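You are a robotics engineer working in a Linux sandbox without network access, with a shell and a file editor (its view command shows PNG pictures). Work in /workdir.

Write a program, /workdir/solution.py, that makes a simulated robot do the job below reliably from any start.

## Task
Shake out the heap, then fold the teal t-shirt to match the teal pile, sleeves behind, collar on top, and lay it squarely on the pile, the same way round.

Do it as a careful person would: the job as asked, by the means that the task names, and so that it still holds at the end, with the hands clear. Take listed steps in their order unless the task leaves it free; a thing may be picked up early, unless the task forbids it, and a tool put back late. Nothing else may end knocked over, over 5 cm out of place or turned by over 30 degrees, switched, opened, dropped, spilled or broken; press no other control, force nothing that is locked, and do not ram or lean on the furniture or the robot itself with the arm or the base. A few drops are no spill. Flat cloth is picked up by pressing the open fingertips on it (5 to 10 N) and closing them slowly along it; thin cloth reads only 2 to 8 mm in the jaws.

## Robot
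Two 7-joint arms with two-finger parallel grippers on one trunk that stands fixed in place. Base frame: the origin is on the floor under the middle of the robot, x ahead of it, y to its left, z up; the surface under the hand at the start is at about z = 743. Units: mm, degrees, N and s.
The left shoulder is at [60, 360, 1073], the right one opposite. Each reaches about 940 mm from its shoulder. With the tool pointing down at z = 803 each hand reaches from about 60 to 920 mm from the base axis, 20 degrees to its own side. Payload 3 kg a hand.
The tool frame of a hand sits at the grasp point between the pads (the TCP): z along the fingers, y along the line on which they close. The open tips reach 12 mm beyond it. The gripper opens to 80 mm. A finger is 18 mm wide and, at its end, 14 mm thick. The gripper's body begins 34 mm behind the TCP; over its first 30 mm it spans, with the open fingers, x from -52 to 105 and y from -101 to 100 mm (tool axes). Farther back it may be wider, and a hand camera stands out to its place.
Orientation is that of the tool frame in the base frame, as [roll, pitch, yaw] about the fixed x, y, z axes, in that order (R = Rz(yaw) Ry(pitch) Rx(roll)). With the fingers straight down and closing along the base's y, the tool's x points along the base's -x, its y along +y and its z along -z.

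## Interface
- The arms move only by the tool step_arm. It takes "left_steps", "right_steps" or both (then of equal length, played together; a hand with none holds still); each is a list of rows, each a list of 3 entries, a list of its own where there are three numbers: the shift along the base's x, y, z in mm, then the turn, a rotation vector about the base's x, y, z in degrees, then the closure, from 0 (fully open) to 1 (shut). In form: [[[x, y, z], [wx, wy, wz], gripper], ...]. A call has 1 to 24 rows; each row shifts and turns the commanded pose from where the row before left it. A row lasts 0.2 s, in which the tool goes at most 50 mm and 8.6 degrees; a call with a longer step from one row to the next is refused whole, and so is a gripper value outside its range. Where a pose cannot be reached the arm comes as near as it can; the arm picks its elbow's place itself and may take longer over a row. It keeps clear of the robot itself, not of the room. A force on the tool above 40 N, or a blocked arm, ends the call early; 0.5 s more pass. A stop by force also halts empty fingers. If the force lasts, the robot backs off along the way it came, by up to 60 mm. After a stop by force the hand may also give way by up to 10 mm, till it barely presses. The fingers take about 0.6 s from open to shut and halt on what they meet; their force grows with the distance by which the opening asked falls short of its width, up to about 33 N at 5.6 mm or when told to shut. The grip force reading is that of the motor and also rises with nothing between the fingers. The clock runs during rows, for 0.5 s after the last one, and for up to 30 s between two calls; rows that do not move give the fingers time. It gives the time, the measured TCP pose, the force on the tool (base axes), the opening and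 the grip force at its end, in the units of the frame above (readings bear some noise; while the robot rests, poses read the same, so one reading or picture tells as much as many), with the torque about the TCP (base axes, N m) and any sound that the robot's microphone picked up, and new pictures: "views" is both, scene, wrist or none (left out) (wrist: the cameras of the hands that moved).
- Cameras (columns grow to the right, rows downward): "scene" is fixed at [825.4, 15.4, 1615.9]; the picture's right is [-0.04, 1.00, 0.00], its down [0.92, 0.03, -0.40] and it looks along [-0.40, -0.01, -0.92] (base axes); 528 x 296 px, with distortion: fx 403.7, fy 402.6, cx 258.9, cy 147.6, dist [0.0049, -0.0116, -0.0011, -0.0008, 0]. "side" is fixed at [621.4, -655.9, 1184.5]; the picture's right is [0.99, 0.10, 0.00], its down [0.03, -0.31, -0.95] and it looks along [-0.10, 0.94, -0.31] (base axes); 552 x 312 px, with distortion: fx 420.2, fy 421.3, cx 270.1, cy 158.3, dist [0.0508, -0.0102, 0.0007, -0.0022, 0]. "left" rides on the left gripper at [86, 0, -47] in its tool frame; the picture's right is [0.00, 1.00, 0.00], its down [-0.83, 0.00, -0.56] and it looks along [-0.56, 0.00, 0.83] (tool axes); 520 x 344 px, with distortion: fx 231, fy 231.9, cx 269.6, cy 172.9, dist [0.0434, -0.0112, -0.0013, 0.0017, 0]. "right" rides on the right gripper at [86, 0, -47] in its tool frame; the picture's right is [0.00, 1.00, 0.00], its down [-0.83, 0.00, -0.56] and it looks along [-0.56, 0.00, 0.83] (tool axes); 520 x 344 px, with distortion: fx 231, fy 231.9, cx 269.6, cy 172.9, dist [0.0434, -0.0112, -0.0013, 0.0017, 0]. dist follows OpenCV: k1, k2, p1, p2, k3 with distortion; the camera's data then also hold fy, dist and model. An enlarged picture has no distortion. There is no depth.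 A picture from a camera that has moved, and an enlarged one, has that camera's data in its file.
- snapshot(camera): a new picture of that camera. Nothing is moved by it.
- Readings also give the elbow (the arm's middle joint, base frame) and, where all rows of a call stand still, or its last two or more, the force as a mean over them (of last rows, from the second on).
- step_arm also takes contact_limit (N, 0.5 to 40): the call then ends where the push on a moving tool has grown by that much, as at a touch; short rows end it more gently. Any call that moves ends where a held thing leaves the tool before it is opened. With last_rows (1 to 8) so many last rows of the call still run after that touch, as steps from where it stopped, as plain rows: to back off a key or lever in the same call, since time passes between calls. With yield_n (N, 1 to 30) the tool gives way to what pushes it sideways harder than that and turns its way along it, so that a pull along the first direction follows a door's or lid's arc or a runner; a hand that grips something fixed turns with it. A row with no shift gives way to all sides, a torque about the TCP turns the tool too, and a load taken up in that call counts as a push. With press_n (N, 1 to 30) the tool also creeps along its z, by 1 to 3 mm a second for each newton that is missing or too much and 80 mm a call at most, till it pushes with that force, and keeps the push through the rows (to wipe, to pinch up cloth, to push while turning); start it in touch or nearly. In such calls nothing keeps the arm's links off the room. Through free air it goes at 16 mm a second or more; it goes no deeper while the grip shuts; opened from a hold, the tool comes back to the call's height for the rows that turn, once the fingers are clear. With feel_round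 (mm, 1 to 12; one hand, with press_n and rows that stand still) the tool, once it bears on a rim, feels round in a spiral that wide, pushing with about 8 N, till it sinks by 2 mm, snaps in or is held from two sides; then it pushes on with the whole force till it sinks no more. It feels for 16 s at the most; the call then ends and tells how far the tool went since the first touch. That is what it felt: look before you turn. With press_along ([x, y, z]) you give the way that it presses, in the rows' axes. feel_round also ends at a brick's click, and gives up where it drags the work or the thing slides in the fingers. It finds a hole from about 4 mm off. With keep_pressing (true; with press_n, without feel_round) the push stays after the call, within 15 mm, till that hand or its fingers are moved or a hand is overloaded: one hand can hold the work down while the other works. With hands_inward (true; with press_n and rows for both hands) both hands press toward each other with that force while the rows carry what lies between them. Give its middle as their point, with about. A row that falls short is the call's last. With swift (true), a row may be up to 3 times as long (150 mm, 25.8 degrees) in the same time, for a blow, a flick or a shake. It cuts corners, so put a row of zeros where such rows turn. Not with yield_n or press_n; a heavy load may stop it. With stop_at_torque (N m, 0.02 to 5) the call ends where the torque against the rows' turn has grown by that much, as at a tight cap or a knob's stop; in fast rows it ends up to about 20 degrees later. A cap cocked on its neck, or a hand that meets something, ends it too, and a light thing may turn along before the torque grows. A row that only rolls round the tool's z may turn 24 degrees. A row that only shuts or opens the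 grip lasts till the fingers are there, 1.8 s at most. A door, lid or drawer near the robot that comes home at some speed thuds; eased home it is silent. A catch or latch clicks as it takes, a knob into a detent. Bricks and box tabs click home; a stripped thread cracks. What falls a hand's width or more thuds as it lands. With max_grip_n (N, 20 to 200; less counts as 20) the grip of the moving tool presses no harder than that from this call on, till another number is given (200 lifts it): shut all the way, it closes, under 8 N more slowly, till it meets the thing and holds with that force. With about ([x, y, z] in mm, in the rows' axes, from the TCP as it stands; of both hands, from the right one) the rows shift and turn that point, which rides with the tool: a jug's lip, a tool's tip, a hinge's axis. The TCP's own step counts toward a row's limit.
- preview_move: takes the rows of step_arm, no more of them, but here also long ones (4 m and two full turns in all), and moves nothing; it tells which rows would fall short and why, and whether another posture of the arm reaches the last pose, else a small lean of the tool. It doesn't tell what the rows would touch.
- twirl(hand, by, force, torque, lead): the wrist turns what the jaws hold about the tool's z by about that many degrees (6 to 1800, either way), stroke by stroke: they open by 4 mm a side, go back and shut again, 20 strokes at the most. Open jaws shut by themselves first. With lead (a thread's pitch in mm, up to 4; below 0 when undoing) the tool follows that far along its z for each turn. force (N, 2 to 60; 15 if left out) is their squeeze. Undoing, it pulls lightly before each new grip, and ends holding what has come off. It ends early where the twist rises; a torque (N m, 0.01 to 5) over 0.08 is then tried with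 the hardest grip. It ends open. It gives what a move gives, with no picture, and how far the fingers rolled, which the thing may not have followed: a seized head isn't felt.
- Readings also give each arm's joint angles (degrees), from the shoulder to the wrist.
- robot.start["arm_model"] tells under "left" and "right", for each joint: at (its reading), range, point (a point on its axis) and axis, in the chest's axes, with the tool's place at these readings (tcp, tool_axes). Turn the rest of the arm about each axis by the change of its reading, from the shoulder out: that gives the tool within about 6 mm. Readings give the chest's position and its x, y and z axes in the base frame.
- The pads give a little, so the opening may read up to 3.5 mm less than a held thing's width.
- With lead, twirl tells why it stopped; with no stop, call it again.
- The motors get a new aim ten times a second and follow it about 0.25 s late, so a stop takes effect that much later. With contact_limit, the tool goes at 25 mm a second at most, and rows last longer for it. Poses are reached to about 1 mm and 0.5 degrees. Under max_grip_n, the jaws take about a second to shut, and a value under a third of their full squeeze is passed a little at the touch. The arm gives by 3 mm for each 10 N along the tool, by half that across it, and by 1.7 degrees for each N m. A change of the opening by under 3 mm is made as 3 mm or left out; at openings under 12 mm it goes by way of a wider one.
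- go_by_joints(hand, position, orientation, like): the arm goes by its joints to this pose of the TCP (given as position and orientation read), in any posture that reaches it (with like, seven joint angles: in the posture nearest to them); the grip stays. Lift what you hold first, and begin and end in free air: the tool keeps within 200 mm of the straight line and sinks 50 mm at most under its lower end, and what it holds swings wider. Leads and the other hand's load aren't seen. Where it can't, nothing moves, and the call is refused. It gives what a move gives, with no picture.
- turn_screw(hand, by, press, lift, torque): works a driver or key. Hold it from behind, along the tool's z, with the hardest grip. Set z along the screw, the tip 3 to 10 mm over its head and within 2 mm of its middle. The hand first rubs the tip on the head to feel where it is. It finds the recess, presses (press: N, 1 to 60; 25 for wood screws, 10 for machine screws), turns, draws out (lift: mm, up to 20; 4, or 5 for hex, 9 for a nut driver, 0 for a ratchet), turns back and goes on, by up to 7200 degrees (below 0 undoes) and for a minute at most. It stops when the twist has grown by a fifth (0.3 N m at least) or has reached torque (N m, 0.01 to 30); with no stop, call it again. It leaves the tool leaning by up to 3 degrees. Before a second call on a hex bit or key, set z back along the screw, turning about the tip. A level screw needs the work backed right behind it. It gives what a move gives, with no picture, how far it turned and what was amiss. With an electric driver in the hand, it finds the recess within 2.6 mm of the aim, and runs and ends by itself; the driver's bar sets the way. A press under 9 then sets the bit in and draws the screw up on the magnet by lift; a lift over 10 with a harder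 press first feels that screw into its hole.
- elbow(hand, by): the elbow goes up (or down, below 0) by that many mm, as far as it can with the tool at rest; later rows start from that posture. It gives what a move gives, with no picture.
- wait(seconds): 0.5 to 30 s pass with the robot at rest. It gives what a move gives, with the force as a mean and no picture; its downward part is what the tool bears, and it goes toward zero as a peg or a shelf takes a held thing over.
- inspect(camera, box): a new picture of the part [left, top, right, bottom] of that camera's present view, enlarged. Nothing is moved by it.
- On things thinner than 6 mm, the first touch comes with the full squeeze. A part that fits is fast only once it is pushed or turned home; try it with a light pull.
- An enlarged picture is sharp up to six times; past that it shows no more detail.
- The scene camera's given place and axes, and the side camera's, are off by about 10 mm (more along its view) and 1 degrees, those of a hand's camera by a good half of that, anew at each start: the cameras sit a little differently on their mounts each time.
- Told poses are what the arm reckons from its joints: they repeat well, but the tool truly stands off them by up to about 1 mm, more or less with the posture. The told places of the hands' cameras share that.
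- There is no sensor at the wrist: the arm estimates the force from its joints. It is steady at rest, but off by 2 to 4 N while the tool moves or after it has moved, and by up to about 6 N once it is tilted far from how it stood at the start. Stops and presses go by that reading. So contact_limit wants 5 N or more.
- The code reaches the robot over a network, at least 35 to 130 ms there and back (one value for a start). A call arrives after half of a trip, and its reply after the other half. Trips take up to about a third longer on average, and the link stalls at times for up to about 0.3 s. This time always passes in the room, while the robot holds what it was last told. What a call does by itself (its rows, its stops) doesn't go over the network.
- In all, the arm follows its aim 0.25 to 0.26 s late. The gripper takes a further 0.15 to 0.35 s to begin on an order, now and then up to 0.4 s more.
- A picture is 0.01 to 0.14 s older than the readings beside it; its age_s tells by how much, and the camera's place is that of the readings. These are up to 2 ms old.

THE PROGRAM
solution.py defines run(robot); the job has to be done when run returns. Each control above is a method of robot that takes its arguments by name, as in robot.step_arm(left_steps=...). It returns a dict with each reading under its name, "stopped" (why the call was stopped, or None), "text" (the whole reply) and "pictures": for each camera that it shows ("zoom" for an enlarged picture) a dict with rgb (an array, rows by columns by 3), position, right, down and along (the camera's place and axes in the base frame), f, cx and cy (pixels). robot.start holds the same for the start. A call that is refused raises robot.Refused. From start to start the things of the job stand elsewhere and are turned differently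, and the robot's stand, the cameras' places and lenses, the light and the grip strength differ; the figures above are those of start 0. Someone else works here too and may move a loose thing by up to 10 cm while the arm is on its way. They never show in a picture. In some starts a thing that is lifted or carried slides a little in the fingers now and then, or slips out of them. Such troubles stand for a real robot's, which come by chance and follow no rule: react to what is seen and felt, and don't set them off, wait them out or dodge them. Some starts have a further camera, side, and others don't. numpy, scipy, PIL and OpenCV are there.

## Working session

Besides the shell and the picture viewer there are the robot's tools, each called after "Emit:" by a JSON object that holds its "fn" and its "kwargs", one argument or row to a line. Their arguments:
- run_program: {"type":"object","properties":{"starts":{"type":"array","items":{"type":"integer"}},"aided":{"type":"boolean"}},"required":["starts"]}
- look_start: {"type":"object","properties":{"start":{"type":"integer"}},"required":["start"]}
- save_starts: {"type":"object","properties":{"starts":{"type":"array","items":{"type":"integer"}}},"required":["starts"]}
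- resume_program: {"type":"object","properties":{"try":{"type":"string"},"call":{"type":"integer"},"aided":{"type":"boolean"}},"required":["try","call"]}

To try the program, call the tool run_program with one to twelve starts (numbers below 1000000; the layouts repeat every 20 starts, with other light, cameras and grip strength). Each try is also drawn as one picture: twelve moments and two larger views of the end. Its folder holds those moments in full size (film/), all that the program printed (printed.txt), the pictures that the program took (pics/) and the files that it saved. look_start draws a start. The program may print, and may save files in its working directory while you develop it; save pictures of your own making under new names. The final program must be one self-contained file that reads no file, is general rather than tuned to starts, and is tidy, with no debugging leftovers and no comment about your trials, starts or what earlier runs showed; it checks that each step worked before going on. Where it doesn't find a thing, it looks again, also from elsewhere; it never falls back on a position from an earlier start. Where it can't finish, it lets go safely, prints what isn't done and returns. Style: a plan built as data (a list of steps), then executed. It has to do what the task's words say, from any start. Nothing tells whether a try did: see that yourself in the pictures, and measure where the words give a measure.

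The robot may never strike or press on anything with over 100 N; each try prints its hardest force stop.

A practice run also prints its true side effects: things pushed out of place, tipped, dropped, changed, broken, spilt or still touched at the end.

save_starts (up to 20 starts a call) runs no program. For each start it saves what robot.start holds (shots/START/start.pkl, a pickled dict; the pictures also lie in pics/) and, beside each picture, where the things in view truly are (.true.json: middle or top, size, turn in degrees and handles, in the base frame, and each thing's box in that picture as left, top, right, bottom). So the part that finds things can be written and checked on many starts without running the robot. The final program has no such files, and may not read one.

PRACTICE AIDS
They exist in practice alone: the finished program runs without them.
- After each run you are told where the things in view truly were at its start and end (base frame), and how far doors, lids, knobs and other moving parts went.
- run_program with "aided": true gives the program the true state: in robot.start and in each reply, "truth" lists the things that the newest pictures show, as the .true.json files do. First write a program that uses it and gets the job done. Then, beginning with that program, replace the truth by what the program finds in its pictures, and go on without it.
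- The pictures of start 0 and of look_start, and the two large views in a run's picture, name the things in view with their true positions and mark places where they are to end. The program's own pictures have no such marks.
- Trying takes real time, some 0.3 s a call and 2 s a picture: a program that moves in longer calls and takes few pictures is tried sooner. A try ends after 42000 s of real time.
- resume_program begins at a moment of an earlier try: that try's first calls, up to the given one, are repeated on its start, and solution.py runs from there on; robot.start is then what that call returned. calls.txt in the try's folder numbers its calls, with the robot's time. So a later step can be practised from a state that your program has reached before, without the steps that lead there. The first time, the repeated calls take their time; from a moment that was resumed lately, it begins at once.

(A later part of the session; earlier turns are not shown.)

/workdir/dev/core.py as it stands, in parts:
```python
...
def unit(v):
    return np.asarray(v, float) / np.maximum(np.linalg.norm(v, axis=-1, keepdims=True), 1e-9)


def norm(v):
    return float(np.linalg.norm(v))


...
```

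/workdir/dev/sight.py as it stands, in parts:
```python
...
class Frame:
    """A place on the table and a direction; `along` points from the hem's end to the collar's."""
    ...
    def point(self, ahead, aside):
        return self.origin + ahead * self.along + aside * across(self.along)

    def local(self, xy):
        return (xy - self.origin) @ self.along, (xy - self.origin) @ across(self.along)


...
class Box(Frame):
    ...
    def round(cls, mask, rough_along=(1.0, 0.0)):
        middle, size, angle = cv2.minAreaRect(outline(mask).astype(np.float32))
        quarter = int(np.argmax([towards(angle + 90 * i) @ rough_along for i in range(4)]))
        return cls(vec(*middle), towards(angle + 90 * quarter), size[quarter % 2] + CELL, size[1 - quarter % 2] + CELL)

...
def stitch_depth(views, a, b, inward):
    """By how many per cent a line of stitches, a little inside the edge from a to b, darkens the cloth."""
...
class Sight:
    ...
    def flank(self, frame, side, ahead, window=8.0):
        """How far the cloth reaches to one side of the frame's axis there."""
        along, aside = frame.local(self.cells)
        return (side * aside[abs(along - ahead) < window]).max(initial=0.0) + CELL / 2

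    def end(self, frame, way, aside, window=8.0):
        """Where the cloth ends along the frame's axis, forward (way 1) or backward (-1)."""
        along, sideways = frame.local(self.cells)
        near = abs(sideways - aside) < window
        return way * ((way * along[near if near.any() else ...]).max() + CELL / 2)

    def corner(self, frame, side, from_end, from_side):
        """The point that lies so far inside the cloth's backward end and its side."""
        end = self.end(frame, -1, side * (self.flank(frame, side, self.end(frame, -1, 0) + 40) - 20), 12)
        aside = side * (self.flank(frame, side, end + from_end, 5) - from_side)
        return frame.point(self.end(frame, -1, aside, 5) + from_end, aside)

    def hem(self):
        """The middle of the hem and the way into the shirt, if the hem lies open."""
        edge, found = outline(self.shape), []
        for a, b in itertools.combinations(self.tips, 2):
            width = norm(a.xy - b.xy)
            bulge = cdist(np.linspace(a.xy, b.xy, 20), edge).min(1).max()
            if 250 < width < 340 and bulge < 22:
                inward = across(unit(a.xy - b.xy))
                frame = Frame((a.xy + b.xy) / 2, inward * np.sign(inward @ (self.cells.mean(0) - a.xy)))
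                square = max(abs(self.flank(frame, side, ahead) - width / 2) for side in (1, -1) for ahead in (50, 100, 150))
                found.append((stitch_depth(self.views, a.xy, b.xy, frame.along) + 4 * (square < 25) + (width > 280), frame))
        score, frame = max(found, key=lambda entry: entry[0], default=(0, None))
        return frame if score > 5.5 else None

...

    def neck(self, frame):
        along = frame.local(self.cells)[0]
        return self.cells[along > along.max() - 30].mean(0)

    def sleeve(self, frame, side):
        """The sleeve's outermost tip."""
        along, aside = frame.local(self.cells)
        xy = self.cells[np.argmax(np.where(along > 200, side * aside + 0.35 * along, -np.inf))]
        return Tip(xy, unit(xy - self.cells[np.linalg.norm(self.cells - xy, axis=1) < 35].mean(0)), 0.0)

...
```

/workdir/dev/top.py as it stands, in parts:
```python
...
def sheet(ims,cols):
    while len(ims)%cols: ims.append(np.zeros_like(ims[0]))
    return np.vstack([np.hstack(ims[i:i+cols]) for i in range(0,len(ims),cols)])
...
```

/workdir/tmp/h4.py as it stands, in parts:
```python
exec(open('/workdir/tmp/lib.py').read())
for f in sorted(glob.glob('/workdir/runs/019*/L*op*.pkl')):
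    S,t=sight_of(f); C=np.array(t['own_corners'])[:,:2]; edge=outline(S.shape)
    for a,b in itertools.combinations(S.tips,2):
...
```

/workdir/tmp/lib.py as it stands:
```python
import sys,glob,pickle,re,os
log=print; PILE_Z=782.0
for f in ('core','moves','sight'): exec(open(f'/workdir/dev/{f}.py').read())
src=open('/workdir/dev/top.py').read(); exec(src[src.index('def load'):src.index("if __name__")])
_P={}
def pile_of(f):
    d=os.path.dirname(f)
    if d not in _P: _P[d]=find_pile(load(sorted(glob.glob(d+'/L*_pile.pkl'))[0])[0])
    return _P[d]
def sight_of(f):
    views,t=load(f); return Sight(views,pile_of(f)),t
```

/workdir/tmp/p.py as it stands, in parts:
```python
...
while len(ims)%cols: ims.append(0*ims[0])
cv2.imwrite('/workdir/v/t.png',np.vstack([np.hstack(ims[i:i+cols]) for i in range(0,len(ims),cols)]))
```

```bash
cd /workdir; python3 - <<'E'
s=open('dev/sight.py').read()
s=s.replace('''                found.append((stitch_depth(self.views, a.xy, b.xy, frame.along) + 4 * (square < 25) + (width > 280), frame))
        score, frame = max(found, key=lambda entry: entry[0], default=(0, None))
        return frame if score > 5.5 else None''','''                stitches = min(stitch_depth(self.views, frame.origin, frame.point(0, aside), frame.along) for aside in (115, -115))
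                found.append((stitches + 4 * (square < 25) + (width > 280), frame))
        score, frame = max(found, key=lambda entry: entry[0], default=(0, None))
        return frame if score > 4.5 else None''')
s=s.replace('''    def neck(self, frame):
        along = frame.local(self.cells)[0]
        return self.cells[along > along.max() - 30].mean(0)
''','''    def spine(self, hem):
        """The line from the middle of the hem to the middle of the neck."""
        frame = hem
        for _ in range(2):
            along, aside = frame.local(self.cells)
            top = along[abs(aside) < 100].max()
            neck = [aside[abs(along - top + depth) < 4] for depth in (22, 34)]
            frame = Frame(hem.origin, unit(frame.point(top, np.mean([row.min() + row.max() for row in neck]) / 2) - hem.origin))
        return frame
''')
open('dev/sight.py','w').write(s)
E
cat > tmp/h3.py <<'E'
exec(open('/workdir/tmp/lib.py').read())
ims=[]
for f in sorted(glob.glob('/workdir/runs/019*/L*op*.pkl')):
    S,t=sight_of(f); C=np.array(t['own_corners'])[:,:2]; hem=S.hem(); N=np.array(t['neck'][:2])
    if hem is None or S.end(hem,1,0,80)<380: continue
    ax=S.spine(hem)
    print(f[18:-4],'hem err',round(norm(hem.origin-C[:2].mean(0))),'L',round(S.end(ax,1,0,80)),round(ax.local(N)[1]),
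      [[round(S.flank(ax,sd,a)) for a in (20,100,200)]+[round(S.flank(ax,sd,310,80)),round(S.end(ax,1,sd*97))] for sd in (1,-1)])
    im,px=top(S.views,748,(520,-80),(260,260),1.3); cv2.line(im,px(ax.origin),px(ax.point(440,0)),(255,0,0),1)
    for sd in (1,-1):
        cv2.line(im,px(ax.point(0,sd*90)),px(ax.point(440,sd*100)),(255,255,0),1)
        cv2.circle(im,px(S.corner(ax,sd,20,18)),3,(255,0,0),-1); tp=S.sleeve(ax,sd); cv2.circle(im,px(tp.xy-20*tp.out),3,(255,0,0),-1)
    cv2.putText(im,f[18:-4],(3,12),0,0.45,(255,255,255),1); ims.append(im)
cv2.imwrite('/workdir/v/t.png',sheet(ims,4)[...,::-1])
E
python3 tmp/h3.py | sed 's/, /,/g'
```

```text
start0/L06_op3 hem err 1 L 420 19 [[145,157,166,185,402],[160,161,156,188,395]]
start1/L04_op1 hem err 5 L 419 -14 [[155,152,154,187,398],[144,145,162,211,398]]
start10/L04_op1 hem err 14 L 425 -12 [[140,137,141,175,402],[142,152,158,213,395]]
start14/L04_op1 hem err 6 L 402 4 [[158,160,161,202,400],[146,149,154,224,391]]
start16/L04_op1 hem err 3 L 420 -19 [[155,155,154,213,388],[145,153,164,214,386]]
start3/L04_op1 hem err 5 L 420 -9 [[144,150,152,197,401],[141,149,158,206,395]]
start4/L04_op1 hem err 15 L 394 -7 [[149,142,150,235,371],[139,151,201,234,368]]
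start5/L04_op1 hem err 8 L 426 -43 [[133,133,132,165,399],[133,138,144,172,390]]
start5/L05_op2 hem err 1 L 431 31 [[153,133,118,112,379],[156,152,151,219,400]]
start5/L06_op3 hem err 1 L 421 -1 [[151,157,155,176,390],[140,146,150,195,388]]
start6/L04_op1 hem err 2 L 427 -15 [[157,154,152,184,406],[145,155,164,215,407]]
start9/L08_op5 hem err 8 L 402 -37 [[155,148,143,213,368],[155,138,131,134,388]]
```

View /workdir/v/t.png

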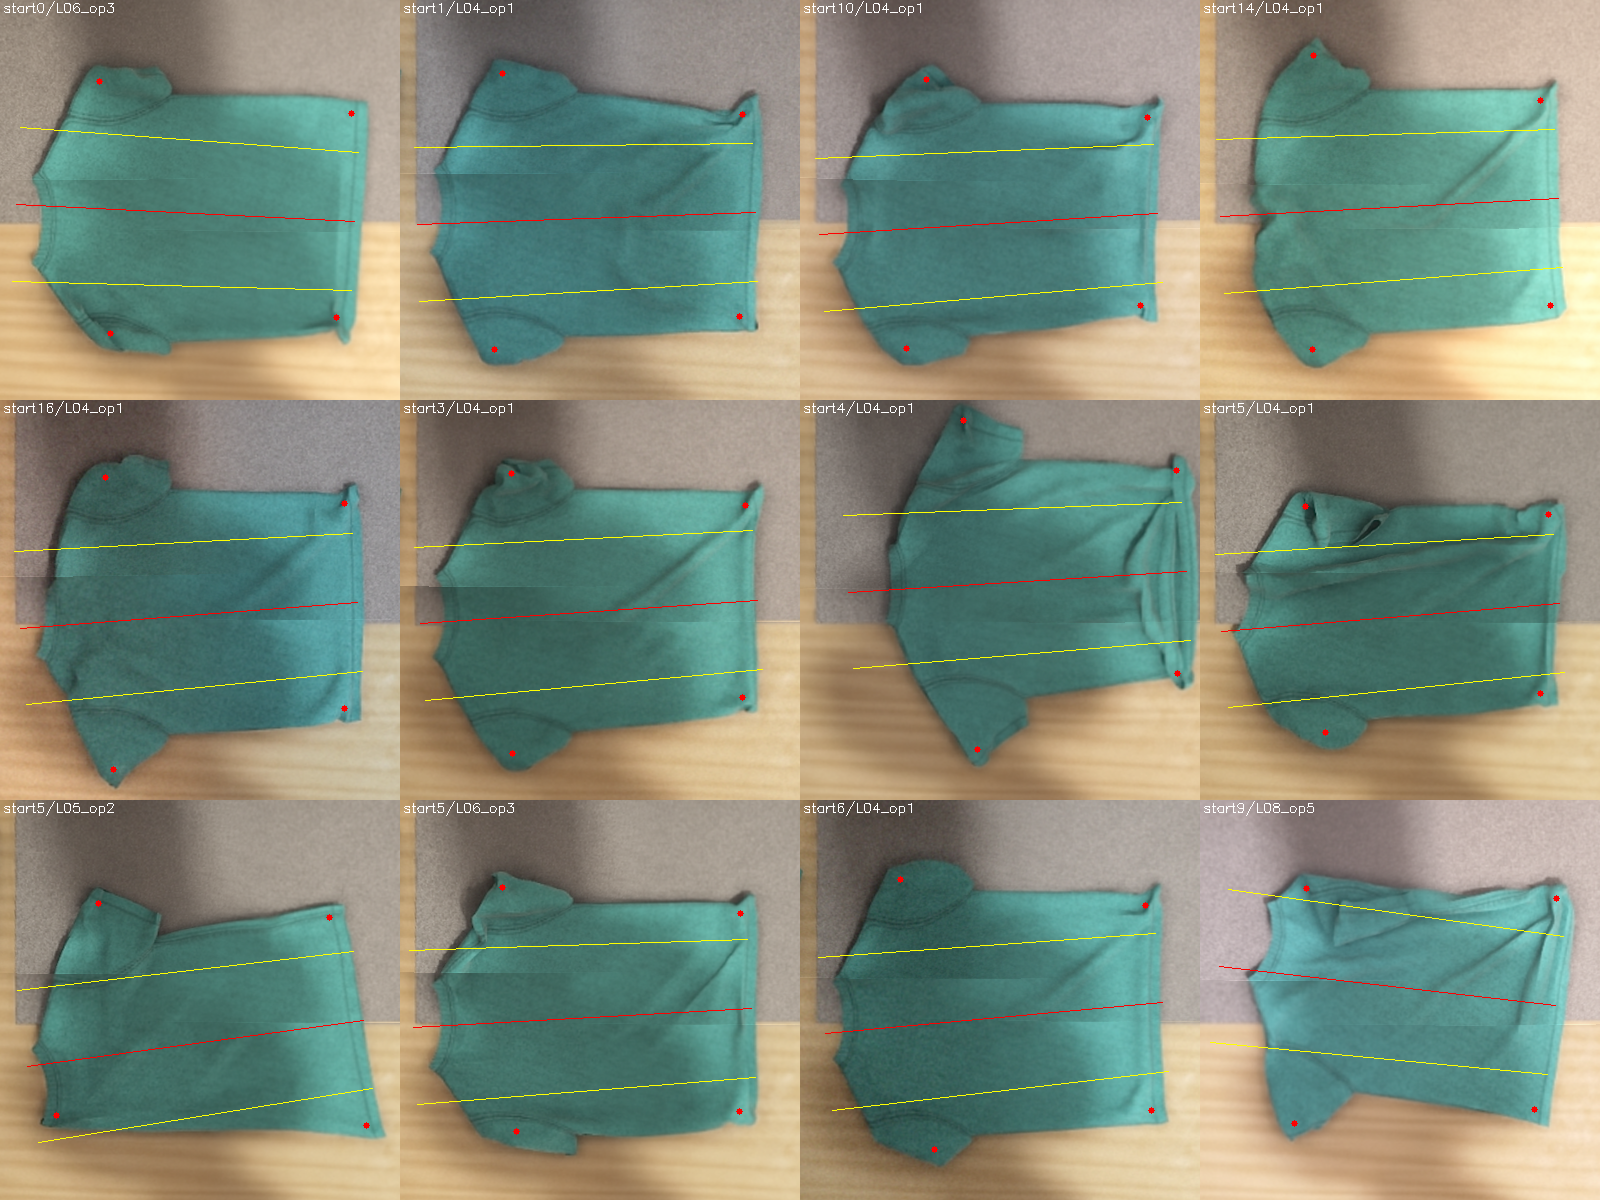

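```bash
cd /workdir; cat > tmp/h5.py <<'E'
exec(open('/workdir/tmp/lib.py').read())
A=np.arange(-120,121,4.)
def model(a): return np.interp(abs(a),[0,25,42,54,64,100,170],[-11,-9,-5,0,-8,-24,-56])
for f in sorted(glob.glob('/workdir/runs/019*/L*op*.pkl')):
    S,t=sight_of(f); C=np.array(t['own_corners'])[:,:2]; hem=S.hem(); N=np.array(t['neck'][:2])
    if hem is None or S.end(hem,1,0,80)<380: continue
    s=np.arange(50,216,15.); mid=[(S.flank(hem,1,x)-S.flank(hem,-1,x))/2 for x in s]; p=np.polyfit(s,mid,1)
    top_=np.array([S.end(hem,1,a,2.5) for a in A]); res=[]
    for a0 in np.arange(-50,51,2.):
        r=top_-model(A-a0); r=r-np.polyval(np.polyfit(A,r,1),A); res.append((abs(r).mean().round(1),a0))
    n=hem.local(N)
    print(f[18:-4],'true',round(n[1]),round(n[0]),'midline',round(np.polyval(p,410)),round(np.mean(mid[-3:])),'template',min(res))
    if f[18:24] in('start6','start3'): print([round(S.end(Frame(N,hem.along),1,a,2.5)) for a in range(-130,131,10)])
E
python3 tmp/h5.py | sed 's/np.float64//g'
```

```text
start0/L06_op3 true 28 409 midline 29 9 template ((1.4), (26.0))
start1/L04_op1 true 0 411 midline -7 4 template ((1.3), (-4.0))
start10/L04_op1 true 27 404 midline 31 12 template ((1.9), (24.0))
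start14/L04_op1 true 9 390 midline 4 6 template ((5.9), (28.0))
start16/L04_op1 true 4 407 midline 7 7 template ((4.2), (-46.0))
start3/L04_op1 true 34 408 midline 33 19 template ((1.2), (32.0))
[-27, -23, -17, -14, -10, -4, -1, 7, 13, 6, 2, -2, -5, -5, -3, -4, 0, 4, 5, 1, -5, -10, -14, -20, -25, -31, -37]
start4/L04_op1 true 7 385 midline -3 -1 template ((3.0), (-6.0))
start5/L04_op1 true -1 404 midline 27 15 template ((3.4), (2.0))
start5/L05_op2 true 11 422 midline -52 -25 template ((38.2), (18.0))
start5/L06_op3 true 19 405 midline 18 13 template ((4.2), (14.0))
start6/L04_op1 true 10 419 midline 7 6 template ((1.2), (6.0))
[-34, -30, -24, -19, -13, -9, -2, 2, 4, -1, -3, -5, -4, -4, -8, -5, -1, 3, 6, -2, -6, -9, -13, -15, -20, -24, -28]
start9/L08_op5 true -52 378 midline -2 -1 template ((2.7), (-50.0))
```

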